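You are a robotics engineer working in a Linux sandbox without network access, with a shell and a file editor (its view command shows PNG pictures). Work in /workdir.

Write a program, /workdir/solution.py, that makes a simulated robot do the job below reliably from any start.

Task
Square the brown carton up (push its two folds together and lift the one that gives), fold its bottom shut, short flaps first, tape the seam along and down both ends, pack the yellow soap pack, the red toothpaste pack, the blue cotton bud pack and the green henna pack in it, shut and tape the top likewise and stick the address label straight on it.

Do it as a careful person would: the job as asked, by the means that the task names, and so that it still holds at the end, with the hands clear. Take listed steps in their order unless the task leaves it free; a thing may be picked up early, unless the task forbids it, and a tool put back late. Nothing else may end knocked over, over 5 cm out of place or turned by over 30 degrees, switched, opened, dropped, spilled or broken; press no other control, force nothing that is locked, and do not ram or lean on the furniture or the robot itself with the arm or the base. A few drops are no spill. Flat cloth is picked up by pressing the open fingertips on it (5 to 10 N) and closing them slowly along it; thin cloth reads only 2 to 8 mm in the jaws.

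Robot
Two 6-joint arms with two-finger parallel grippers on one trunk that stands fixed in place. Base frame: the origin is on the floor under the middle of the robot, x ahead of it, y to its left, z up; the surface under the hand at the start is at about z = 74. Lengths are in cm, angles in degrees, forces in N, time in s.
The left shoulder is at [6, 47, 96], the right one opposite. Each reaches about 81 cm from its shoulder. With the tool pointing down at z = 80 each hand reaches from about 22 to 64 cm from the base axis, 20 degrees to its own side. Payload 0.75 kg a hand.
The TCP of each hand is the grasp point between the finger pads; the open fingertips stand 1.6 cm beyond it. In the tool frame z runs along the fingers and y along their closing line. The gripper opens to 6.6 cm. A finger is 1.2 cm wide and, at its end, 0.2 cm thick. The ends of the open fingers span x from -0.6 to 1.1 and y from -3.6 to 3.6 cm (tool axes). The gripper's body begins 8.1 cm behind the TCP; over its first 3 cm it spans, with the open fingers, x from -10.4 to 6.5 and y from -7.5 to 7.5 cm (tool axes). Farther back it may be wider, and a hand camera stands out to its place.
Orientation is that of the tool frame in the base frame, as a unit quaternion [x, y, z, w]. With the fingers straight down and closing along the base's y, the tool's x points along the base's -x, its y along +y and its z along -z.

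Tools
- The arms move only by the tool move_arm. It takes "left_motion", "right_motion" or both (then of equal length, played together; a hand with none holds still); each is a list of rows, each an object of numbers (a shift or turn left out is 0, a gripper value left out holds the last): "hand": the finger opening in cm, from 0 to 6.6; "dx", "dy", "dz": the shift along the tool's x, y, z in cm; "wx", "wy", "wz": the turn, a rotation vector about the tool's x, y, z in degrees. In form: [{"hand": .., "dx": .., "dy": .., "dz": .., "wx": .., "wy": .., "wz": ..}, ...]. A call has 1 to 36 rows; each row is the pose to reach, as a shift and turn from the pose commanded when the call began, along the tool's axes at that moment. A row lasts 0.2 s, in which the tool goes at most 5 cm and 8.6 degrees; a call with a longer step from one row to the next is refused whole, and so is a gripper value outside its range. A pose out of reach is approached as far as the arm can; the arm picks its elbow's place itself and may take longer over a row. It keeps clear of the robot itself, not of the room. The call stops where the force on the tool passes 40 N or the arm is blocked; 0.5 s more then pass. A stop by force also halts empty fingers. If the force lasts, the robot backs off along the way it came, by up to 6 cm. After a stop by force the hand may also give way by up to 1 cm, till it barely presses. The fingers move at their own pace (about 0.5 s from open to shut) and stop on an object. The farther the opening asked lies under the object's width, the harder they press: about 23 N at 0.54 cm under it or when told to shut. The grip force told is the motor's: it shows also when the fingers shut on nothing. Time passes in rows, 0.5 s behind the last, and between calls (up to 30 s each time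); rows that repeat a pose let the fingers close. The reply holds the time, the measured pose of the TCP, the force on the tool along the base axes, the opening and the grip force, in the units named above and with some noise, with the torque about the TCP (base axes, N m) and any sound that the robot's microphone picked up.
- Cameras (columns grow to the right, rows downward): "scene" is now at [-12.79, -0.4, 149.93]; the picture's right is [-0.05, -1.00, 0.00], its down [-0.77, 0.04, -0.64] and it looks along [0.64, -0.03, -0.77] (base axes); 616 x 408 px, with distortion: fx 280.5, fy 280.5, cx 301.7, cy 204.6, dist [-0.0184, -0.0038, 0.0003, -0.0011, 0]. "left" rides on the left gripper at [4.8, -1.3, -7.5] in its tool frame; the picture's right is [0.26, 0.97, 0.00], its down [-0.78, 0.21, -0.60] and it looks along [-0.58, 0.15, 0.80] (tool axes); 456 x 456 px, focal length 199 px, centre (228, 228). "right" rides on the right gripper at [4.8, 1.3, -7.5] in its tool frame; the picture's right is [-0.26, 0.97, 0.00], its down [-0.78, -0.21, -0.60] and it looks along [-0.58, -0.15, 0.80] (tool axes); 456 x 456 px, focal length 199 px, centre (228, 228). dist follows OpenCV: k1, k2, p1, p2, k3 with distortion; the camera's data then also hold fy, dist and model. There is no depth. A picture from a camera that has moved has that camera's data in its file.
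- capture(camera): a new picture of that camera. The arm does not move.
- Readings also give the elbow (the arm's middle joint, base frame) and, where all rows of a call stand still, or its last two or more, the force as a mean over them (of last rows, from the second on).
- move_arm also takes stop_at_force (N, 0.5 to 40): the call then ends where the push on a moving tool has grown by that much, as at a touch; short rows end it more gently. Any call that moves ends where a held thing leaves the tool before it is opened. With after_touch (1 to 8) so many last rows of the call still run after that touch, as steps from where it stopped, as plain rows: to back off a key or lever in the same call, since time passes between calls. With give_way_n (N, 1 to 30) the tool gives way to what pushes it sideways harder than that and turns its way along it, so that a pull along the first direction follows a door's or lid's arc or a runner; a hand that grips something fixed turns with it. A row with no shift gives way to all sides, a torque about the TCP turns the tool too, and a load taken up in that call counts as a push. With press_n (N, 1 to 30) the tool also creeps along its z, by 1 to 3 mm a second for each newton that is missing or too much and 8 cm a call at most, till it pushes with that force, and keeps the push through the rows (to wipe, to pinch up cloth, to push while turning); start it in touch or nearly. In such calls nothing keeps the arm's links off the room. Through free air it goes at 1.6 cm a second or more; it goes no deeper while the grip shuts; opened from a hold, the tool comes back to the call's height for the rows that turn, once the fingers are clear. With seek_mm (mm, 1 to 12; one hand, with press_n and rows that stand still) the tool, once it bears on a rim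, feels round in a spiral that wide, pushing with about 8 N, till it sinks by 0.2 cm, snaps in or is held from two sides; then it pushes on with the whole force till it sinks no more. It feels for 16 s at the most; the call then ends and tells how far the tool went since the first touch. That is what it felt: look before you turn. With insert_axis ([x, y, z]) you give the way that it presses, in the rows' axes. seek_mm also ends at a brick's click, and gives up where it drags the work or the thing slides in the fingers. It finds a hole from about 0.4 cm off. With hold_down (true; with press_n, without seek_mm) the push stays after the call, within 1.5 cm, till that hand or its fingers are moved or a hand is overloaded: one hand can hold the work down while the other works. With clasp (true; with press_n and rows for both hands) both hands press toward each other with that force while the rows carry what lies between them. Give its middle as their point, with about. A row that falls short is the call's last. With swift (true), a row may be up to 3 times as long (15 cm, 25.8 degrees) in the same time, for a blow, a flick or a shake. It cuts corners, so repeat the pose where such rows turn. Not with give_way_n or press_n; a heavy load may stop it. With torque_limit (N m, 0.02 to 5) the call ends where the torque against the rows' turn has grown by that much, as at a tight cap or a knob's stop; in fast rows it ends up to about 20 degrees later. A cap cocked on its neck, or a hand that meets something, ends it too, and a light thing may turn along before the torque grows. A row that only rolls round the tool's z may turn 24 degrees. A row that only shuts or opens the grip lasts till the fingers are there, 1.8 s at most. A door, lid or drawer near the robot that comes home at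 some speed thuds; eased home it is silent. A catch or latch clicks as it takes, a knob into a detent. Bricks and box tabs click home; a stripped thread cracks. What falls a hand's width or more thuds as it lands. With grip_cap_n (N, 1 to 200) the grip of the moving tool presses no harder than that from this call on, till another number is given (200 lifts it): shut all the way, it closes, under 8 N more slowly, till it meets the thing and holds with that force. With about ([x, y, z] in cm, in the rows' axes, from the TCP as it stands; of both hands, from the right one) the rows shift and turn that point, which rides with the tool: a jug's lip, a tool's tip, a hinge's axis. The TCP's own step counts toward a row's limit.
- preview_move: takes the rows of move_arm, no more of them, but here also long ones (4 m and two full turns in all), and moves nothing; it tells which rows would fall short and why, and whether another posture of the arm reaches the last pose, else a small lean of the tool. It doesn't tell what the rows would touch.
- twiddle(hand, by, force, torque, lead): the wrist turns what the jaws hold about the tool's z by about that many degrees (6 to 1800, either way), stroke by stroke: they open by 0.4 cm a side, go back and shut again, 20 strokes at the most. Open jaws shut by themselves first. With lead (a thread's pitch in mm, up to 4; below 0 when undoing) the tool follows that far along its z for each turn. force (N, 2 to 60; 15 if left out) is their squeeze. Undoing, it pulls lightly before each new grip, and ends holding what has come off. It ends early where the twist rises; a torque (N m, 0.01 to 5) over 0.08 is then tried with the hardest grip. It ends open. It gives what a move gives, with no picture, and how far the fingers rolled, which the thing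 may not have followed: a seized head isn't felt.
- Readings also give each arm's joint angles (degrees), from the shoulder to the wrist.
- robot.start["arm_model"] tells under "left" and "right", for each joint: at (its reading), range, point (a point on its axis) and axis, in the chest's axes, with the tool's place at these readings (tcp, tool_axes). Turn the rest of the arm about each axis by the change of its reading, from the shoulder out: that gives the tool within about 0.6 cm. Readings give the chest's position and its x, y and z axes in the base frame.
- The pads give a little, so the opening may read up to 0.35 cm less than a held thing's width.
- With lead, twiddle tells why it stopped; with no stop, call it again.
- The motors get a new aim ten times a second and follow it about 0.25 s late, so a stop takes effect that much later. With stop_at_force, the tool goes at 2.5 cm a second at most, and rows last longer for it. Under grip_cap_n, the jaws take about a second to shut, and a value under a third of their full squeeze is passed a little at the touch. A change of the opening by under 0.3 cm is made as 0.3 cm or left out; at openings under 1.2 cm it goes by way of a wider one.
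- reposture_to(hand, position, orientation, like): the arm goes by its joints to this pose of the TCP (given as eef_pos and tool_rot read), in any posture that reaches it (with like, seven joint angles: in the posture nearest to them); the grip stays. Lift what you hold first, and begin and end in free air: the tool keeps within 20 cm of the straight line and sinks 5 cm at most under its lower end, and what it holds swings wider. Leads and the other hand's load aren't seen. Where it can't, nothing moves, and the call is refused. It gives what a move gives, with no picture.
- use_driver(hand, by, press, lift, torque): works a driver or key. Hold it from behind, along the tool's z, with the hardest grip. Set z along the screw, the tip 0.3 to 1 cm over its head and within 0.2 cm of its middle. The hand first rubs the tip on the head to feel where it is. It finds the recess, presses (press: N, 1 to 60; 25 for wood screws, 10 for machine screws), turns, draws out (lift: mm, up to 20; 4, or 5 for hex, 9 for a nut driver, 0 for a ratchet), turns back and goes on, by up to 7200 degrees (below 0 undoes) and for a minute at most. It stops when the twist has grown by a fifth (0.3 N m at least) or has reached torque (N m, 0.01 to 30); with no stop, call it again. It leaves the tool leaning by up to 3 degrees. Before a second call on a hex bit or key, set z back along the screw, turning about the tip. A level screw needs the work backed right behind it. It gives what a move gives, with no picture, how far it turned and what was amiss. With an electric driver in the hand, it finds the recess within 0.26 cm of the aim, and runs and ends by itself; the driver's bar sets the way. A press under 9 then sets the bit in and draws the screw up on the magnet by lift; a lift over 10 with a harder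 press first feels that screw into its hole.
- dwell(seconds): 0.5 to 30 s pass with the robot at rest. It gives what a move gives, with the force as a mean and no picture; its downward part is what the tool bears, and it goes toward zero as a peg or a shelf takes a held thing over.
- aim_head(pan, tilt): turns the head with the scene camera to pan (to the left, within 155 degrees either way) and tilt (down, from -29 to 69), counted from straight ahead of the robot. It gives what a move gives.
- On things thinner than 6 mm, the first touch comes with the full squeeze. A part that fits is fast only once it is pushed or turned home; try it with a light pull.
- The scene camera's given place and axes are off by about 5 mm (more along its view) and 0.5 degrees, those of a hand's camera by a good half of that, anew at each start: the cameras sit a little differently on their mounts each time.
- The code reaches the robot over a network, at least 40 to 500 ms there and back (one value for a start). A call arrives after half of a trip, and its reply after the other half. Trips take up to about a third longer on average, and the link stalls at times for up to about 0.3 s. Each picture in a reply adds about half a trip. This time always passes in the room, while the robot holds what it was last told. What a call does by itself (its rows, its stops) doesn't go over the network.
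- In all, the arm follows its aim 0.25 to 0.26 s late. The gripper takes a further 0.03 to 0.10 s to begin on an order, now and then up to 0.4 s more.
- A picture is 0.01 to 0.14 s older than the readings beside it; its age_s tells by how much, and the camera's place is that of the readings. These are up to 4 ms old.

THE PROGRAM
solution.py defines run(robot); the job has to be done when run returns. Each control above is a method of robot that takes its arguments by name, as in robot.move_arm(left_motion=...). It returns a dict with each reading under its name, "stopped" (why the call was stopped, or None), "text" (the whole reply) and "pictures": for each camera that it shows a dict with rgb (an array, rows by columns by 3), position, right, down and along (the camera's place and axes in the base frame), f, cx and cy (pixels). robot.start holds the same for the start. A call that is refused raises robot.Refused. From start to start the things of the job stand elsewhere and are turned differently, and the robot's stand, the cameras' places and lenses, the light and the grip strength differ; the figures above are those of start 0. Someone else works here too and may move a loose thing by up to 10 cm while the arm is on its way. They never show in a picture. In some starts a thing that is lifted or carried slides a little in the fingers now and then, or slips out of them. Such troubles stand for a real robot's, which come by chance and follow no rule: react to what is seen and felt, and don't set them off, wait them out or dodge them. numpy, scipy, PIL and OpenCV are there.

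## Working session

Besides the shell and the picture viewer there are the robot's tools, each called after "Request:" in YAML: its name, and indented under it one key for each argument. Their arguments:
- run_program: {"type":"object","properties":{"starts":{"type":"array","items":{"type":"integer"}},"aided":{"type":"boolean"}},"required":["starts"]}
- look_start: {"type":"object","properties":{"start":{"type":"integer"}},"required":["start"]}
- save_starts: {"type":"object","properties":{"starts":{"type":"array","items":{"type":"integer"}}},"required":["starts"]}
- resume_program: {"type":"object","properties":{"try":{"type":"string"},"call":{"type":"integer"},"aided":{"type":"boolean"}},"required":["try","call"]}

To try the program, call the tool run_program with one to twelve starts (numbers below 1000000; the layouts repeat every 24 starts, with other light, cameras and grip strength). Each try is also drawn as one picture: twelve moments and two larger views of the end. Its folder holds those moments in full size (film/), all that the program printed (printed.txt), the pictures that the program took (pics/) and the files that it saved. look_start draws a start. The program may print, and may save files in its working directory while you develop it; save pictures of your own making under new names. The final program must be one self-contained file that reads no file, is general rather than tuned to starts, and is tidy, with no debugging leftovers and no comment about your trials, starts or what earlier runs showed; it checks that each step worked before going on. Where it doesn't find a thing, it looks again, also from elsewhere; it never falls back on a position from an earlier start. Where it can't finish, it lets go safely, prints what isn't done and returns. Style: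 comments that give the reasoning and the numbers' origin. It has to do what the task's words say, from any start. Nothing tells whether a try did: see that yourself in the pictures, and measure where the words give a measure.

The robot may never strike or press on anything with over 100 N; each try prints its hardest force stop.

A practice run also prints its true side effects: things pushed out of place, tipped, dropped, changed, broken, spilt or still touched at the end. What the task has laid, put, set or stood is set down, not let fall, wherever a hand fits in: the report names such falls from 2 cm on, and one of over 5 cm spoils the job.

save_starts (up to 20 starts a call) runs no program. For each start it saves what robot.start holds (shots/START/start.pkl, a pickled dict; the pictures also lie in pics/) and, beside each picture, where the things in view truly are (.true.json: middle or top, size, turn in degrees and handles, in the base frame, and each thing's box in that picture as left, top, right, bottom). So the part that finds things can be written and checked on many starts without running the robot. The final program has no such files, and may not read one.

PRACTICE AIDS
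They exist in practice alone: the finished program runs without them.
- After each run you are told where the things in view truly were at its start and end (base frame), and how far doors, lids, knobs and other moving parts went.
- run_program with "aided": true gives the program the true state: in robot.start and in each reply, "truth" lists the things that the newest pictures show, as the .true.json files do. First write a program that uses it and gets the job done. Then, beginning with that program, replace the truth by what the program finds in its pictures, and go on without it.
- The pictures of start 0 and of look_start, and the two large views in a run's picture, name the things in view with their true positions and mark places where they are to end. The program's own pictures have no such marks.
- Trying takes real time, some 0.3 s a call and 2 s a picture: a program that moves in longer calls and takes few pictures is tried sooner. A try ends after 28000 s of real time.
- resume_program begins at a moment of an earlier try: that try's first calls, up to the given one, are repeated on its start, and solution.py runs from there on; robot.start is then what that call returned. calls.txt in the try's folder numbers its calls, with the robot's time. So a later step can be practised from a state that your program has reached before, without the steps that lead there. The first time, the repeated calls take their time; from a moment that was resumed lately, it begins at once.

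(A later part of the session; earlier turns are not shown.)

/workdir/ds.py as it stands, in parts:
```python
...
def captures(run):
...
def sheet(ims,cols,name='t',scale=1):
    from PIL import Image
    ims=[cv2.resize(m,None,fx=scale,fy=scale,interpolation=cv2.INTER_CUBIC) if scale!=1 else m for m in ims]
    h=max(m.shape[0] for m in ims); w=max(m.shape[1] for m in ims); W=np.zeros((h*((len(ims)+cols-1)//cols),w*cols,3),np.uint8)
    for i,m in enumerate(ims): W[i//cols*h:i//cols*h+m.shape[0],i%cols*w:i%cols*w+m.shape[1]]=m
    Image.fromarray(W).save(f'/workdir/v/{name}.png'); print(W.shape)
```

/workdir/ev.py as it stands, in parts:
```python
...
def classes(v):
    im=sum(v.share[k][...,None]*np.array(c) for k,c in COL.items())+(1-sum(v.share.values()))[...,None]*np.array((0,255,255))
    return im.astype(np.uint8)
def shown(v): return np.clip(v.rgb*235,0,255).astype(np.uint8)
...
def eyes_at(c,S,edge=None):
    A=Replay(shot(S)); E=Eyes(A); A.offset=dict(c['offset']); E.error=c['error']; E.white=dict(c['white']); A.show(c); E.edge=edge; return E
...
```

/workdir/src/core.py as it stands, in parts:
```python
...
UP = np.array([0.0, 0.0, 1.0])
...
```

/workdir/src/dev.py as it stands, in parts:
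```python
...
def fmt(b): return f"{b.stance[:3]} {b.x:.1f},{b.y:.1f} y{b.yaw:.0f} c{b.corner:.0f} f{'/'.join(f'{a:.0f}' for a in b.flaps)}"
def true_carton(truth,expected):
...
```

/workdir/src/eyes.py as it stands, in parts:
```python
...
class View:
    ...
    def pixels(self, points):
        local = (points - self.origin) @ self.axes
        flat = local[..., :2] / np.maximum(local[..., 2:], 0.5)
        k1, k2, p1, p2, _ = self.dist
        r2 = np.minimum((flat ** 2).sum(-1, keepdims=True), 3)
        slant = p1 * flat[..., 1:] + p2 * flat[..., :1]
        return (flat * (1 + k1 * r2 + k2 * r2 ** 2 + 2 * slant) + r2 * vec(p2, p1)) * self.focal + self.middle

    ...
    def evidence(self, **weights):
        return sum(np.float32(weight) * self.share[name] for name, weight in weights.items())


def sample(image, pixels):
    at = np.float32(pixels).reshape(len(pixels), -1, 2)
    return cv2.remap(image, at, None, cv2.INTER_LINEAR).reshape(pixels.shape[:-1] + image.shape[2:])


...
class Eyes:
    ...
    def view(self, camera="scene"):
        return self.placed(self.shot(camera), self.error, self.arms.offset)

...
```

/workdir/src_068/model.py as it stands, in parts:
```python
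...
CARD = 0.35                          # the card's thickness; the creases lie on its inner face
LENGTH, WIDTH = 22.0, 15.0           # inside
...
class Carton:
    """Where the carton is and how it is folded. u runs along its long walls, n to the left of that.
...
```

```bash
cd /workdir && sed -n 401,800p src/job.py
```

```text
            def hands(k, force, gap=0.0, lift=0.0):
                box = start.between(goal, k)
                middle, out = box.centre + (height + lift) * UP, (8.25 + gap) * box.n
                return dict(left=self.touch("left", middle + out, aim(box.yaw - 60, min(dip, 33)), -force * box.n, 0),
                            right=self.touch("right", middle - out, aim(box.yaw + 90, dip), force * box.n, 6.6))
            way = together([hands(k, 8) for k in np.linspace(0, 1, 7)])
            self.travel(then=way, **hands(0, 0, 3.5 + overhang, 11 + 4 * (start.stance == INVERTED)))
            self.confirm()
            self.go(**together([hands(0, 0, 3 + overhang), hands(0, 0, 2.5)]))
            self.go(step=1, **hands(0, 8))
            self.go(step=1.5, swing=4, **way)
            self.go(step=1, **hands(1, 0, 3))
            self.go(**together([hands(1, 0, 3 + overhang, 1), hands(1, 0, 3.5 + overhang, 12)]))
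            self.park()
            self.look(goal)
        self.attempts("moving the carton", lambda: self.box.near(self.box.but(**place), 2.5, 6), step)

    def on_long_flap(self, side, angle, push=1.0, gap=0.0):
        """Closed fingers near the edge of the long flap on the hand's own side, with that share of the
        push that the crease needs."""
        box = self.box
        rest = box.flaps[OWN_FLAP[side]]
        angle = max(angle, rest)
        point, normal = box.on_flap(OWN_FLAP[side], angle, 5.8)
        if box.stance == UPRIGHT and side == "right":
            # In line with where the left hand holds the carton, or it would swing round that point.
            point = point - 4 * box.u
        R = aim(box.yaw - 90 * SIDE[side] + (25 if side == "left" else 5), np.interp(angle, (-50, 0, 90), (20, 30, 42)))
        # A fingertip is 1.7 cm wide, so its corner touches first.
        return self.touch(side, point + (gap + 0.85 * abs(R[:, 0] @ normal)) * normal, R,
                          -push * crease_torque(angle, rest) / 5.8 * normal, 0)

    def fold_long_flaps(self, *sides):
        """Comes at the flaps from the side, under them if they are spread, and keeps them pressed flat.
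        The carton slides more easily than a flap folds, so one alone needs the other hand pressing it down."""
        near = {side: self.on_long_flap(side, -90, 0, 1.2) for side in sides}
        back = lambda out, up: {side: (p + out * SIDE[side] * self.box.n + up * UP, R, 0) for side, (p, R, _) in near.items()}
        first = min(self.box.flaps[OWN_FLAP[side]] for side in sides)
        way = together([{side: self.on_long_flap(side, angle, push) for side in sides}
                        for angle, push in ((first, 1), (-35, 1), (-18, 1), (0, 1), (15, 1), (30, 1), (50, 0.9), (70, 0.7), (90, 0.9))
                        if angle >= first])
        self.travel(then=way, **back(5, 10))
        self.go(**together([back(4, 0), near]))
        self.go(step=1, **way)

    def fold_top_short_flaps(self):
        """The packs leave room to overbend the far flap only. The left hand keeps the near one down
        on the packs, which also keeps the carton still, until a long flap lies over it."""
        box = self.box
        R = aim(box.yaw, 45)

        def on_near_flap(angle, radius, force, gap=0.0):
            point, normal = box.on_flap(NEAR, angle, radius)
            return self.touch("left", point + 2.7 * box.n + (gap + 0.85 * abs(R[:, 0] @ normal)) * normal, R, -force * normal, 0)
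        far_hand = lambda *how: self.straddle(box, "right", *how, lean=12)
        self.travel(left=on_near_flap(0, 9, 0, 5), right=far_hand(6, 9, 6.6))
        self.go(left=on_near_flap(0, 5.5, 0, 2), right=far_hand(*self.SWEEP[0], 6.6))
        self.go(step=1, left=[on_near_flap(*how) for how in ((30, 5.5, 4), (60, 5.5, 4), (90, 5.2, 5), (106, 5, 22))],
                right=[far_hand(out, height, 6.6) for out, height in self.SWEEP[1:]])
        self.go(hold=30, right=far_hand(0, -2.2, 0.6))
        self.go(step=1.5, right=[far_hand(0, -2.2, grip) for grip in (2, 4, 6)] + [far_hand(0, 4, 6), far_hand(0, 10, 6)])

    def shut(self):
        """Folds the long flaps over the short ones. They spring half open again, less so after 15 s flat."""
        def step(attempt):
            box = self.box
            if box.stance == UPRIGHT and min(box.flaps[:2]) < 85:
                self.fold_top_short_flaps()
                self.fold_long_flaps("right")
                self.go(step=1, right=self.on_long_flap("right", 90, 2.1))
                self.go(step=1.5, left=self.off("left", 2.5 * UP - 1.5 * box.u, 5 * UP - 6 * box.u, 14 * UP - 6 * box.u + 3 * box.n))
                self.fold_long_flaps("left")
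            else:
                self.fold_long_flaps(*SIDE)
            self.arms.wait(12)
            self.box = box.but(flaps=(90, 90, 0, 0))
            self.go(step=1.5, **together([{side: self.on_long_flap(side, *how) for side in SIDE} for how in ((75, 0.3), (50, 0, 1.5))]))
            self.go(**{side: self.shifted(side, 5 * UP + 7 * s * box.n) for side, s in SIDE.items()})
            self.park()
            self.look(box.but(flaps=(95, 95, 54, 54)), LEFT, RIGHT)
        self.attempts("folding the long flaps", lambda: min(self.box.flaps[2:]) > 42, step)

    def hold_flaps(self, press):
        """The left hand presses the flaps shut at the near end, one finger on each."""
        box = self.box
        hand = lambda lift, force, grip: self.touch("left", box.top - 6.5 * box.u + (0.6 + lift) * UP, aim(box.yaw, 45), -force * UP, grip)
        self.travel(left=hand(9, 0, 6))
        self.go(step=1, left=[hand(4, 0, 6), hand(2, 7, 5.5), hand(0, press, 5)])

    # ------------------------------------------------------------ taping

    def take_gun(self):
        """Takes the handle like a pencil, close to the roll. The gun then tips in the jaws until the
        handle's end rests against the hand, which makes the hold firm."""
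        def hand(place, height):
            centre, yaw = place
            return centre + turn(UP, yaw) @ GUN_GRIP + height * UP, aim(yaw, 48, 180), 6

        for attempt in range(3):
            place = self.approach("right", "tape gun", self.eyes.gun, hand)
            self.gun_home = self.gun_home or place
            self.go(step=1, right=hand(place, 0))
            self.jaws("right", 0, 4)
            if 1.7 < self.arms.opening("right") < 2.5:
                self.arms.loaded = True
                self.gun_in_hand = aim(0, 38, 180).T
                self.roller = self.gun_in_hand @ (ROLLER - GUN_GRIP)
                self.go(step=1.5, right=self.shifted("right", 15 * UP))
                return self.sight_gun()
            self.jaws("right", 6)
            self.go(right=hand(place, 12))
            self.park("right")
        raise Trouble("the tape gun can't be gripped")

    def sight_gun(self):
        seen = self.eyes.held_gun(self.roller, self.gun_in_hand)
        if not seen:
            raise Trouble("the tape gun is not in the hand")
        self.roller, self.gun_in_hand = seen

    def twist(self, force):
        """The gun twists about the hand's axis, so that the roller gives way by 0.37 cm for each newton."""
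        way = unit(np.cross(UP, self.roller))
        return -0.37 * (force @ way) * way

    def with_gun(self, point, axes, force=NO_FORCE):
        R = axes @ self.gun_in_hand.T
        return self.touch("right", point, R, force, at=self.roller + self.twist(R.T @ force))

    def put_gun_back(self):
        centre, yaw = self.gun_home
        if self.where("right", self.roller)[1] > centre[1] + 8:
            # Round by the carton's right, for the gun swings low on the direct way.
            box = self.box
            self.travel(right=self.with_gun(box.top + 12 * UP - 12 * box.n - 4 * box.u, gun_axes(box.yaw + 180, 65)))
        axes = turn(UP, yaw)
        place = centre + axes @ ROLLER
        self.travel(right=self.with_gun(place + 13 * UP, axes))
        self.sight_gun()
        self.go(step=1.5, right=self.with_gun(place + 3 * UP, axes))
        self.arms.go(step=0.7, right=self.with_gun(place - 0.3 * UP, axes))
        self.arms.loaded = False
        self.gun_home = None
        self.jaws("right", 5)
        self.go(right=self.shifted("right", 9 * UP - 4 * self.arms.cmd["right"][1][:, 2]))
        self.park("right")

    def roller_at(self, along, height, pitch, force=NO_FORCE):
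        """along: from the middle of the carton's top toward the robot."""
        box = self.box
        return self.with_gun(box.top - along * box.u + height * UP + self.aside * box.n, gun_axes(box.yaw + 180, pitch), force)

    def follow_gun(self, force):
        """The gun may pivot in the jaws, which takes the roller off the seam."""
        roller, _ = self.eyes.held_gun(self.roller, self.gun_in_hand) or (self.roller, None)
        across = self.gun_in_hand[:, 2]
        self.roller = self.roller + ((roller - self.roller - self.twist(self.arms.cmd["right"][1].T @ force)) @ across) * across

    def tape_far_wall(self):
        """The gun leans over the roller, so that the plate behind it clears the rim. The tape takes only
        in line with the seam, and is then heard unrolling."""
        u, roller = self.box.u, self.roller_at
        self.go(step=1.5, right=[roller(-15.5, 2, 94), roller(-15.5, 0, 100)])
        self.sight_gun()
        self.arms.trim("right")
        push = 5
        for self.aside in (0, 1.4, -1.4, 0):
            self.go(step=1.5, right=roller(-14.8, -5.8, 111))
            self.arms.heard = ""
            # The roller must not sink while it is pressed on, for the tape parts where its way turns round.
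            self.go(step=0.7, hold=6, right=roller(-END, -4, 111, -push * u))
            self.go(step=0.5, right=roller(-END, 0.5, 109, -push * u))
            # Where the wall really is: the arm and the gun share the give like two springs in a row.
            lead = END - (self.arms.cmd["right"][0] + self.arms.cmd["right"][1] @ self.roller - self.box.top) @ u
            gone = END - (self.where("right", self.roller) - self.box.top) @ u
            slid = np.clip(gone - 0.31 * push * (lead - gone) / (lead - 0.31 * push), -2, 2)
            self.box = self.box.but(x=self.box.x - slid * u[0], y=self.box.y - slid * u[1])
            if "rip" in self.arms.heard:
                return
            self.go(step=1, right=roller(-14.8, -0.5, 109))
        raise Trouble("the tape does not stick to the far wall")

    def tape_near_wall(self):
        u, roller, first = self.box.u, self.roller_at, self.aside
        self.go(step=0.5, right=[roller(11.5, 1.5, 31, -3 * UP - u), roller(13.6, 2.2, 28)])
        self.sight_gun()
        for self.aside in (first, first + 1.4, first - 1.4):
            self.go(step=0.7, right=roller(13.6, 0.3, 26))
            self.arms.heard = ""
            self.go(step=0.5, right=[roller(END, -0.7, 25, 6 * u), roller(END, -6.3, 25, 6 * u)])
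            if "rip" in self.arms.heard:
                return
            self.go(step=0.7, right=roller(13.8, -4, 25))
        raise Trouble("the tape does not stick to the near wall")

    def lay_strip(self, press):
        """One strip: up the far wall, along the seam and down the near wall. The left hand holds the flaps
        shut at the near end and, once the tape has passed the middle, from the side. Its fingers slip on
        card, so the carton stays put only by its friction on the table: 0.35 of the hand's press."""
        u, n, roller = self.box.u, self.box.n, self.roller_at
        side_hold = lambda aside, lift, force: self.touch("left", self.box.top + 3 * u + aside * n + (0.5 + lift) * UP,
                                                          aim(self.box.yaw - 46, 40), -force * UP, 0)
        self.aside, down = 0.0, -5 * UP - u
        way = [roller(-13, -5, 111), roller(0, 1, 80), roller(11, 1, 35), roller(13, -4, 25)]
        self.travel(then=dict(right=way), right=roller(-15.5, 6, 86))
        self.tape_far_wall()
        self.go(step=0.7, right=[roller(-END, 1.5, 106, -2 * u), roller(-12.4, 3, 102), roller(-10.3, 2.7, 96)])
        self.go(step=0.7, right=[roller(-9.5, 1.4, 92, -5 * UP), roller(1.5, 1.4, 80, down)])
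        self.go(step=2, left=self.off("left", 2.5 * UP, 3 * UP - 3 * u + 12 * n))
        self.travel(left=side_hold(9, 3, 0))
        self.go(step=1, left=[side_hold(5.2, 1.5, 0), side_hold(5.2, 0, press - 6)])
        self.follow_gun(down)
        self.go(step=0.8, right=[roller(6, 1.4, 60, down), roller(10, 1.5, 36, down)])
        self.go(step=1, left=[side_hold(5.2, 1, 0), side_hold(1.5, 1, 0), side_hold(1.5, 0, press)])
        self.follow_gun(down)
        self.tape_near_wall()
        # The tape parts at the blade once the gun has drawn some 8 cm of it free.
        self.arms.go(step=1, right=[roller(14, -4, 40), roller(17, -3, 58)])

    def tape(self):
        def step(attempt):
            self.shift_to(self.tape_place)
            self.shut()
            # Bottom up, the carton stands on two flaps, which sway from about 20 N on.
            press = 17 if self.box.stance == INVERTED else 22
            self.hold_flaps(press)
            self.take_gun()
            self.lay_strip(press)
            self.arms.go(step=2, right=self.roller_at(17, 8, 60))
            self.go(step=2, left=self.off("left", 3 * UP, 7 * UP + 8 * self.box.n))
            self.park("left")
            self.put_gun_back()
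            self.look(self.box.but(flaps=(90, 90, 90, 90)))
        self.attempts("taping", lambda: self.eyes.taped(self.box), step)

    # ------------------------------------------------------------ filling

    def turn_over(self):
        """Clasps the long walls and turns the carton end over end: the right hand rolls, the left is the pivot."""
        def step(attempt):
            start, goal = self.box, Carton(UPRIGHT, **self.pack_place)

            def hands(k, force, gap=0.0, lift=0.0):
                box = start.between(goal, k)
                rolled = turn(box.n, 180 * (k - 1))
                clear = max((RIM_LONG + FLAP) * cos(180 * k), -(RIM_LONG + CARD) * cos(180 * k)) + 11.35 * sin(180 * k)
                c = vec(box.x, box.y, TABLE + clear + lift) + rolled @ UP
                return dict(left=self.touch("left", c + (8.25 + gap) * box.n, aim(box.yaw - 64, 32), -force * box.n, 0),
                            right=self.touch("right", c - (8.25 + gap) * box.n, turn(box.n, 10) @ rolled @ aim(box.yaw + 90, 28 * (2 * k - 1)),
                                             force * box.n, 6.6))
            way = together([hands(k, 10, lift=3.5) for k in np.linspace(0, 1, 16)] + [hands(1, 10, lift=2)])
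            self.travel(then=way, **hands(0, 0, 3.5, 8))
            self.confirm()
            self.go(**hands(0, 0, 2.5))
            self.go(step=1, **hands(0, 10))
            # The clasp creeps under the carton's weight, so the turn is done in 4 s.
            self.go(step=4, swing=14, options=dict(swift=True), **way)
            self.go(step=0.7, **hands(1, 10))
            self.go(step=1, **hands(1, 0, 3))
            self.go(**hands(1, 0, 5, 14))
            self.park()
            self.look(goal)
        self.attempts("turning the carton over", lambda: self.box.stance == UPRIGHT, step)

    def spread_long_flaps(self):
        """Bends both long flaps outward, since the hand is as wide as the carton."""
        def step(attempt):
            box = self.box

            def hands(angle, radius, gap, push=0.0):
                poses = {}
                for side, which in OWN_FLAP.items():
                    point, normal = box.on_flap(which, angle, radius)
                    force = push * crease_torque(-angle, 0) / radius
                    R = aim(box.yaw - 90 * SIDE[side], 68, 90)
                    if side == "left":
                        R = turn(box.n, -15) @ R
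                    poses[side] = self.touch(side, point - (CARD + gap) * normal, R, force * normal, 0)
                return poses
            way = together([hands(*how) for how in ((0, 5, 2.8), (0, 5, 1.5, 1), (-30, 5, 0.5, 0.7), (-55, 5, 0, 0.7), (-95, 5, 0, 0.7))])
            self.travel(then=way, **hands(0, 11, 3))
            self.confirm()
            self.go(step=1, **way)
            self.go(step=1.5, **together([hands(-70, 6, 1), hands(-50, 8, 2), hands(-15, 13, 1)]))
            self.park()
            self.look(box.but(flaps=(0, 0, -48, -48)), LEFT, RIGHT)
        self.attempts("spreading the flaps", lambda: max(self.box.flaps[2:]) < -30, step)

    def take_pack(self, name):
        def hand(place, height):
            centre, yaw, size = place
            grip = centre + (size[2] / 2 - 0.5) * UP
            return grip + height * UP, within_reach("left", [grip + 16 * UP], aim(yaw, 82), heading(yaw + 90), most=20), 6.6

        for attempt in range(3):
            place = self.approach("left", name, partial(self.eyes.pack, name), hand)
            self.go(step=1, left=hand(place, 0))
            self.jaws("left", 0, 4)
            if abs(self.arms.opening("left") - place[2][1]) < 0.5:
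                self.arms.loaded, self.pack_home = True, self.arms.cmd["left"]
                self.go(left=self.shifted("left", 16.5 * UP))
                return place
            self.jaws("left", 6.6)
            self.go(left=hand(place, 12))
            self.park("left")
        raise Trouble(f"the {name} can't be gripped")

    def put_pack_back(self):
        p, R = self.pack_home
        self.go(left=[self.shifted("left", (96 - self.arms.cmd["left"][0][2]) * UP), (p + 17 * UP, R), (p + 3 * UP, R)])
        self.arms.go(step=1, left=(p, R))
        self.arms.loaded = False
        self.jaws("left", 6.6)
        self.go(left=(p + 12 * UP, R))

    def pack(self, name, aside, floor):
        """Two packs side by side and two on top of them, all lengthwise and toward the near end, so that
        the far flap can swing down past them."""
        def step(attempt):
            self.shift_to(self.pack_place)
            self.spread_long_flaps()
            _, yaw, (_, width, height) = self.take_pack(name)
            box = self.look()
            # The hand leans toward the carton's middle, so that the outer finger's knuckle clears the wall.
            R = turn(box.u, math.copysign(10, aside)) @ turn(UP, box.yaw - yaw) @ self.arms.cmd["left"][1]
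            place = box.centre - 2.3 * box.u + aside * box.n + (floor + height - 0.5 - RIM_SHORT) * UP
            above = lambda z: (place - (z - place[2]) * vec(*(R[:2, 2] * 0.3), -1), R)
            self.go(left=above(94))
            self.confirm()
            self.go(step=1.5, left=above(88))
            self.settle("left")
            self.go(step=1, left=(place, R))
            self.arms.loaded, self.pack_home = False, None
            self.jaws("left", width + 0.8)
            self.go(step=2, left=above(95))
            if self.eyes.packed(name, box, place[2]):
                packed.append(name)
            self.go(left=self.shifted("left", vec(0, 22, 3)))
            self.park("left")
        packed = []
        self.attempts(f"packing the {name}", lambda: name in packed, step)

    def fill(self):
        for name, aside, floor in zip(PACKS, (2.7, -3.0, 2.9, -3.0), (0.1, 0.1, 3.3, 3.3)):
            self.pack(name, aside, floor)
        self.look()

    # ------------------------------------------------------------ the label

    def label(self):
        """Takes the label by the end that overhangs its feeder and lays it along the seam on the right flap."""
        def hand(place, height):
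            centre, yaw = place
            R = aim(yaw, 20 + 2 * np.clip(46.5 - centre[0], 0, 6), 90)
            return self.touch("right", centre - 8 * heading(yaw) + height * UP, R, grip=3)

        place = self.find("right", "label", self.eyes.label)
        self.arms.repost("right", arm_postures("right", *hand(place, 9)[:2])[0][1])
        self.go(right=hand(place, 8))
        place = self.eyes.label(place) or place
        along = heading(place[1])
        self.go(right=hand(place, 0))
        self.settle("right")
        self.go(step=1, right=self.shifted("right", 4 * along))
        self.jaws("right", 0, 4)
        self.go(step=0.7, right=[self.shifted("right", -back * along + up * UP) for back, up in ((1, 2), (3, 5), (4, 9))])
        box = self.box
        R = aim(box.yaw, 14, 90)
        place = box.top - 3.1 * box.n - 3.6 * box.u
        self.go(step=2, right=[(vec(42, -35, 98), self.arms.cmd["right"][1]), self.touch("right", place + 9 * UP + box.u, R)])
        self.eyes.shot("right"); self.eyes.shot("scene")
        self.go(step=0.7, right=[self.touch("right", place + up * UP + 0.15 * up * box.u, R) for up in (5, 0.7)])
        from_side = aim(box.yaw - 60, 45)
        dab = lambda along, aside, lift, force=0: self.touch("left", box.top + along * box.u + aside * box.n + lift * UP,
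                                                             from_side, -force * UP, 0)
        self.travel(left=dab(4.5, -2.3, 6))
        self.go(step=1, left=dab(4.5, -2.3, 0, 6))
        self.jaws("right", 1)
        self.go(step=0.7, right=[self.shifted("right", -4.5 * box.u), self.shifted("right", -7 * box.u + 5 * UP)])
        self.go(right=[self.shifted("right", 10 * UP), self.shifted("right", 10 * UP + vec(12, -28, 0))])
        self.go(step=1, left=dab(4.5, -2.3, 3))
        for along in (2, -1, -4):
            self.go(step=1.5, left=[dab(along, -3.2, 2.5), dab(along, -3.2, 0, 5), dab(along, -3.2, 2.5)])
        self.go(left=self.shifted("left", 8 * UP))
        self.park("left")
        stuck = self.eyes.label_on(self.look())
        if not stuck or abs(stuck[1] - self.box.yaw) > 6:
            raise Trouble("the label is not straight on the carton")

    def steps(self):
        return [("finding the carton", self.survey),
                ("squaring the carton up", self.square_up),
                ("standing it bottom up", self.stand_up),
                ("folding the bottom's short flaps", self.fold_bottom_short_flaps),
                ("shutting and taping the bottom", self.tape),
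                ("turning it over", self.turn_over),
                ("packing", self.fill),
                ("shutting and taping the top", self.tape),
                ("moving it for the label", lambda: self.shift_to(self.label_place)),
                ("sticking the label on", self.label)]
```

```bash
cd /workdir && cat ev.py; cat dry2.py
```

```text
import sys,pickle,json,glob,time
exec(open('/workdir/src/core.py').read()+open('/workdir/src/model.py').read()+open('/workdir/src/eyes.py').read())
from ds import captures,sheet
np.set_printoptions(precision=1,suppress=True,linewidth=200)
def shot(s): return pickle.load(open(f'/workdir/shots/{s}/start.pkl','rb'))
COL=dict(white=(255,255,255),dark=(0,0,0),card=(150,90,40),board=(255,150,255),tape=(255,140,0),red=(255,0,0),yellow=(255,255,0),green=(0,200,0),blue=(0,80,255),navy=(0,0,120),cream=(255,255,150))
def classes(v):
    im=sum(v.share[k][...,None]*np.array(c) for k,c in COL.items())+(1-sum(v.share.values()))[...,None]*np.array((0,255,255))
    return im.astype(np.uint8)
def shown(v): return np.clip(v.rgb*235,0,255).astype(np.uint8)
_d=open('/workdir/src/dev.py').read(); exec(_d[:_d.index('class Spy')].replace('precision=1','precision=1'))
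exec(open('/workdir/src/job.py').read().split('def crease_torque')[0])
def draw(v,box,z=3,pad=25,col=(0,255,255)):
    P=box.panels(); at=v.pixels(box.corners().reshape(-1,3)); c=(at.min(0)+at.max(0))/2; lo=np.maximum(c-(85,80),0).astype(int)
    im=cv2.resize(shown(v)[lo[1]:lo[1]+160,lo[0]:lo[0]+170],None,fx=z,fy=z,interpolation=cv2.INTER_CUBIC)
    for p in P:
        c0=p[0]; q=(v.pixels(np.array([c0,c0+p[1],c0+p[1]+p[2],c0+p[2]]))-lo+.5)*z-.5
        cv2.polylines(im,[np.int32(q*16)],True,col,1,cv2.LINE_AA,4)
    return im
class Replay:
    """stands in for Arms: hands out given pictures"""
    def __init__(s,start): s.last=start; s.offset={k:np.zeros(6) for k in SIDE}; s.pics=dict(start['pictures'])
    reading=Arms.reading; joints=Arms.joints; angles=Arms.angles; pose=Arms.pose
    def correct(s,side,o): s.offset[side]=o
    def picture(s,cam): return s.pics[cam]
    def show(s,c):
        s.pics[c['cam']]=c['pic']
        if c['last']: s.last=c['last']
def shot_truth(s):
    T={}
    for f in glob.glob(f'/workdir/shots/{s}/pics/*.true.json'):
        d=json.load(open(f))
        for t in next(x for x in d.values() if isinstance(x,list) and x and isinstance(x[0],dict)): T[t['name']]=t
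    return T

def eyes_at(c,S,edge=None):
    A=Replay(shot(S)); E=Eyes(A); A.offset=dict(c['offset']); E.error=c['error']; E.white=dict(c['white']); A.show(c); E.edge=edge; return E
def chroma(v,pt,r=1):
    x,y=np.round(v.pixels(pt) if len(pt)==3 else pt).astype(int); c=v.rgb[y-r:y+r+1,x-r:x+r+1].mean((0,1))+.02; return [round(float(k),2) for k in (np.log(c[0]/c[1]),np.log(c[1]/c[2]),c.mean())]
#!/usr/bin/env python3
"""dry2.py START [first last] : whole job on a kinematic stand-in; reports reach, joint margins, near misses"""
import sys,pickle,glob,json,numpy as np,math,linecache
from scipy.spatial.transform import Rotation as Rot
from dry import hand_points
G={}; exec(compile(open('/workdir/solution.py').read(),'solution.py','exec'),G); G['FAKE']=True
globals().update({k:G[k] for k in 'vec Carton LYING INVERTED UPRIGHT turn UP aim ROLLER arm_postures JOINT_LO JOINT_HI angle_between FULL PACKS wrap heading'.split()})
S=int(sys.argv[1]); T={}
for f in glob.glob(f'/workdir/shots/{S}/pics/*.true.json'):
    d=json.load(open(f)); d=d if isinstance(d,list) else d.get('things',d)
    for t in d: T[t['name']]=t
lab=T['address label']; gy=lab['yaw']+90
GUN=(vec(*lab['centre'])+turn(UP,gy)@vec(-3.2,13.8,-4.6),gy)
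OFF,H=vec(12.5,3.5,14.2),aim(0,38,180).T
GP=np.array([(3.6+5.3*G['cos'](a),1+5.3*G['sin'](a),z) for a in range(0,360,20) for z in (-2.9,2.9)]+[(x,y,z) for x in (-15,-11,-7) for y in (-2.9,-.7) for z in (-1.5,1.5)]+[(x,y,z) for x in (4,7,10,13) for y in (-4.6,-3,-0.7) for z in (-2.9,2.9)])
class DryEyes:
    def __init__(s,arms): G['Eyes0'].__init__(s,arms)
    def table_edge(s):
        b=T.get('beige parts board',dict(centre=[48.8,25.8],yaw=90)); e=b['centre'][0]-(21.5 if abs(b['yaw'])>45 else 12)
        F.boxes['leaflet']=(vec(e+49,3,88),(3,20,15),turn([0,1,0],17)); s.edge=e; return e
    def flat_carton(s):
        s.table_edge(); t=T.get('brown carton',dict(centre=[45,4],yaw=-90)); return s.carton(Carton(LYING,*t['centre'][:2],t['yaw'],2))
    def carton(s,b,*a): F.box=b; return b
    def gun(s,near=None): return GUN
    def held_gun(s,*a): F.carry=OFF+(GP-ROLLER)@H.T; return OFF,H
    def pack(s,n,near=None):
        t=T[FULL[n]]; F.width=PACKS[n][1]
        if near: F.boxes.pop(n[:4],0)
        return vec(*t['centre']),wrap(t['yaw']+30,180)-30,PACKS[n][:3]
    def taped(s,b): return min(b.flaps)>85
    def label_on(s,b): return b.top,b.yaw
    def label(s,near=None): return vec(*lab['centre']),gy
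    def __getattr__(s,n):
        if n=='KEEP' or n.startswith('__'): raise AttributeError
        return lambda *a,**k: True
class Fake:
    class Refused(Exception): pass
    def __init__(s):
        s.start=pickle.load(open(f'/workdir/shots/{S}/start.pkl','rb')); s.t=0; s.box=None; s.carry=None; s.width=0
        s.cmd={k:(vec(*s.start[k+'_eef_pos']),Rot.from_quat(s.start[k+'_tool_rot']).as_matrix()) for k in('left','right')}
        s.q={k:np.delete(np.array(s.start[k+'_joint angles']),2) for k in s.cmd}; s.g={k:6.6 for k in s.cmd}
        I=np.eye(3); R=turn(UP,gy)
        s.boxes=dict(table=(vec(0,0,64),(200,200,10),I),platform=(vec(0,0,73),(17,60,10),I),roll=(GUN[0]+R@vec(3.6,1,0),(5,5,2.9),R),handle=(GUN[0]+R@vec(-9,-1.8,0),(6.5,1.2,1.5),R),feeder=(vec(*lab['centre'])+R@vec(3,0,-4),(5.5,5,4),R))
        for n,f in FULL.items(): t=T[f]; s.boxes[n[:4]]=(vec(*t['centre']),np.array(t['size'])/2,turn(UP,t['yaw']))
    def reply(s):
        r=dict(stopped=None,t=s.t)
        for k,(p,R) in s.cmd.items():
            r[k+'_eef_pos']=list(p); r[k+'_tool_rot']=list(Rot.from_matrix(R).as_quat()); r[k+'_joint angles']=list(np.insert(s.q[k],2,0)); r[k+'_opening']=max(s.g[k],s.width if k=='left' else 2.1)
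        r['heard']='rip snap'
        return r
    def dwell(s,seconds): return s.reply()
    def aim_head(s,**k): return s.reply()
    def reposture_to(s,hand,position,orientation,like):
        q=np.delete(np.array(like),2); print(f'      repost {hand} dq={np.round(q-s.q[hand])} {s.at()[0]}')
        s.cmd[hand]=(np.array(position),Rot.from_quat(orientation).as_matrix()); s.q[hand]=q; s.t+=3; return s.reply()
    def at(s):
        fr=sys._getframe(2); st=[]
        while fr: st.append((fr.f_code.co_name,fr.f_lineno)); fr=fr.f_back
        free=any(n=='travel' for n,_ in st); n,l=next((n,l) for n,l in st if n not in('g','play','go','travel','repost','park','settle','move_arm','reposture_to'))
        return f"{n}:{l-OFFSET}{'T' if free else ''}",free
    def move_arm(s,**kw):
        out=[]; clouds={}; where,free=s.at()
        n=max(len(v) for k,v in kw.items() if k.endswith('_motion')); s.t+=0.2*n+1
        boxes=dict(s.boxes); pan=s.box.panels() if s.box else []
        for k in s.cmd:
            rows=kw.get(k+'_motion'); p0,R0=s.cmd[k]
            HP=lambda: np.r_[hand_points(s.g[k]),s.carry if k=='right' and s.carry is not None else np.zeros((0,3))]
            if not rows: clouds[k]=[p0+HP()@R0.T]*n; continue
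            spare=99; marg=999; pitch=999; jump=0; low={}; clouds[k]=[]; pp,RR=p0,R0
            for r in rows:
                p=p0+R0@np.array([r.get(a,0) for a in('dx','dy','dz')]); R=R0@Rot.from_rotvec([r.get(a,0) for a in('wx','wy','wz')],degrees=True).as_matrix()
                if max(np.linalg.norm(p-pp)/5,angle_between(R,RR)/8.6)>(3 if kw.get('swift') else 1): out.append('STEP TOO LONG')
                pp,RR=p,R; s.g[k]=r.get('hand',s.g[k])
                if k=='right' and s.g[k]>4: s.carry=None
                both,sp=arm_postures(k,p,R); q=min(both,key=lambda q:np.abs(q-s.q[k]).sum())
                spare=min(spare,sp); m=np.minimum(q-JOINT_LO,JOINT_HI-q)
                if m.min()<marg: marg=m.min(); mj=m.argmin()+1
                pitch=min(pitch,abs(q[4])); jump=max(jump,np.abs(q-s.q[k]).max()); s.q[k]=q
                P=p+HP()@R.T; clouds[k].append(P); Q=P if free else P[16:]
                for nm,(c,h,M) in boxes.items():
                    if nm in('roll','handle') and s.carry is not None: continue
                    d=np.abs((Q-c)@M)-h; d=np.where((d<0).all(1),d.max(1),np.linalg.norm(np.maximum(d,0),axis=1)).min(); low[nm]=min(low.get(nm,99),d)
                if free:
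                    for o,a,b in pan:
                        X=Q-o; e=X-np.clip(X@a/(a@a),0,1)[:,None]*a-np.clip(X@b/(b@b),0,1)[:,None]*b; low['CARTON']=min(low.get('CARTON',99),np.linalg.norm(e,axis=1).min())
            s.cmd[k]=(p,R)
            lim=2.5 if free else 0.8
            fl=[f'sp{spare:.1f}']*int(spare<2)+[f'm{marg:.0f}(j{mj})']*int(marg<7)+[f'pit{pitch:.0f}']*int(pitch<10)+[f'jmp{jump:.0f}']*int(jump>20)+[f'{a}={b:.1f}' for a,b in low.items() if b<lim]
            if fl: out.append(k[0]+' '+' '.join(fl))
        hh=min(np.linalg.norm(a[::2,None]-b[None,::2],axis=2).min() for a,b in zip(*clouds.values()))
        if hh<4: out.append(f'HANDS {hh:.1f}')
        if out: print(f"   {where} "+' | '.join(out))
        return s.reply()
OFFSET=next(i for i,l in enumerate(open('/workdir/solution.py')) if '- the job' in l)-2
F=Fake(); G['Eyes']=DryEyes; G['STATE']=None; G['FIRST']=0; G['LAST']=int(sys.argv[2]) if len(sys.argv)>2 else 99; G['run'](F); print('time',F.t)
```

```bash
cd /workdir && cat ds.py | head -50; cat exp/v7.py
```

```text
"""dataset: captures of the logged runs"""
import pickle,glob,os,cv2,numpy as np
def captures(run):
    r,_,st=str(run).partition('_'); d=glob.glob(f'/workdir/runs/{int(r):03d}_start'+(st or '*'))[0]; L=pickle.load(open(d+'/log.pkl','rb')); base=int(open(d+'/base.txt').read()) if os.path.exists(d+'/base.txt') else 0
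    last=None; out=[]
    for k,e in enumerate(L):
        if 'left_eef_pos' in e: last=e
        if e['call']=='capture':
            p=dict(e['pic']); p['rgb']=cv2.imdecode(np.frombuffer(p['rgb'],np.uint8),1)
            names=[n for n,_ in e['stack'] if n not in('g','T','picture','shot','view')]
            nxt=next((x for x in L[k+1:] if 'left_eef_pos' in x),None)
            out.append(dict(n=base+k+1,cam=e['args']['camera'],pic=p,truth=e.get('truth'),last=last,who=names[0],stack=names,expected=e.get('expected'),cmd=e['cmd0'],next=nxt,offset=e.get('offset'),error=e.get('error'),white=e.get('white')))
    return out
def sheet(ims,cols,name='t',scale=1):
    from PIL import Image
    ims=[cv2.resize(m,None,fx=scale,fy=scale,interpolation=cv2.INTER_CUBIC) if scale!=1 else m for m in ims]
    h=max(m.shape[0] for m in ims); w=max(m.shape[1] for m in ims); W=np.zeros((h*((len(ims)+cols-1)//cols),w*cols,3),np.uint8)
    for i,m in enumerate(ims): W[i//cols*h:i//cols*h+m.shape[0],i%cols*w:i%cols*w+m.shape[1]]=m
    Image.fromarray(W).save(f'/workdir/v/{name}.png'); print(W.shape)
exec(open('/workdir/ev.py').read())
for r in ('68_1','68_11','68_16'):
  S=int(r[3:]); o=r
  for c in captures(r):
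    if c['who']=='carton' and c['n']>100:
        E=eyes_at(c,S); E.latest=E.view(); b=true_carton(c['truth'],Carton(*c['expected'])); o+=f" {c['n']}:{int(E.taped(b))}"
        if c['n']>390: o+=str(E.label_on(b))
    if c['who']=='step' or c['who']=='pack' and c['cam']=='left' and 'approach' not in c['stack']:
        E=eyes_at(c,S); o+=f" P{[int(E.packed(n,b,79)) for n in PACKS]}"
  print(o)
```

```bash
cd /workdir && cat > exp/v7.py <<'E'
exec(open('/workdir/ev.py').read())
ims=[]
for c in captures('68_1'):
    if c['who']=='carton' and (c['n']>375 or 160<c['n']<200):
        E=eyes_at(c,1); E.latest=v=E.view(); b=true_carton(c['truth'],Carton(*c['expected']))
        ev=v.evidence(tape=1,yellow=1)
        across=np.arange(-1,1.1,0.5)[:,None]*b.n
        seam=[b.top+a*b.u for a in np.arange(-10,10.1)]
        wall=[b.top-(LENGTH/2+CARD)*b.u-d*UP for d in np.arange(0.5,7,.5)]
        print(c['n'],fmt(b),[np.round(sample(ev,v.pixels(np.array(p)[:,None]+across)).mean(1),1) for p in (seam,wall)])
        x,y=v.pixels(b.centre).astype(int)
        ims+=[cv2.resize(m[y-60:y+60,x-60:x+60],None,fx=3,fy=3,interpolation=cv2.INTER_CUBIC) for m in (shown(v),classes(v))]
sheet(ims,4)
E
python3 exp/v7.py
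```

```text
167 bot 38.5,-11.9 y-31 c87 f90/106/90/91 [array([1., 1., 1., 1., 1., 1., 1., 1., 1., 1., 1., 1., 1., 1., 1., 1., 1., 1., 1., 1., 1.], dtype=float32), array([1. , 1. , 1. , 1. , 1. , 1. , 1. , 1. , 1. , 1. , 0.5, 0. , 0. ], dtype=float32)]
183 upr 36.6,-2.9 y-17 c90 f0/0/0/-1 [array([0., 0., 0., 0., 0., 0., 0., 0., 0., 0., 0., 0., 0., 0., 0., 0., 0., 0., 0., 0., 0.], dtype=float32), array([0. , 0. , 0. , 0. , 0. , 0. , 0.4, 1. , 1. , 1. , 1. , 1. , 1. ], dtype=float32)]
196 upr 36.4,-3.0 y-17 c90 f0/0/-51/-50 [array([0., 0., 0., 0., 0., 0., 0., 0., 0., 0., 0., 0., 0., 0., 0., 0., 0., 0., 0., 0., 0.], dtype=float32), array([0. , 0. , 0. , 0. , 0. , 0.1, 0.6, 1. , 1. , 1. , 1. , 1. , 1. ], dtype=float32)]
382 upr 39.0,-10.9 y-33 c93 f90/104/90/90 [array([1., 1., 1., 1., 1., 1., 1., 1., 1., 1., 1., 1., 1., 1., 1., 1., 1., 1., 1., 1., 1.], dtype=float32), array([1. , 1. , 0.9, 0.1, 0. , 0.1, 0.5, 1. , 1. , 1. , 1. , 1. , 1. ], dtype=float32)]
397 upr 41.4,-8.0 y1 c90 f90/104/90/90 [array([1., 1., 1., 1., 1., 1., 1., 1., 1., 1., 1., 1., 1., 1., 1., 1., 1., 1., 1., 1., 1.], dtype=float32), array([1. , 1. , 0.5, 0. , 0. , 0. , 0.6, 1. , 1. , 1. , 1. , 1. , 1. ], dtype=float32)]
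427 upr 41.5,-8.2 y0 c93 f90/104/90/90 [array([1. , 1. , 1. , 1. , 0.3, 0.3, 0.4, 0.3, 0.3, 0.3, 0.4, 0.4, 0.3, 0.3, 0.4, 0.4, 1. , 1. , 1. , 1. , 1. ], dtype=float32), array([1. , 1. , 0.3, 0. , 0. , 0. , 0.7, 1. , 1. , 1. , 1. , 1. , 1. ], dtype=float32)]
(1080, 1440, 3)
```

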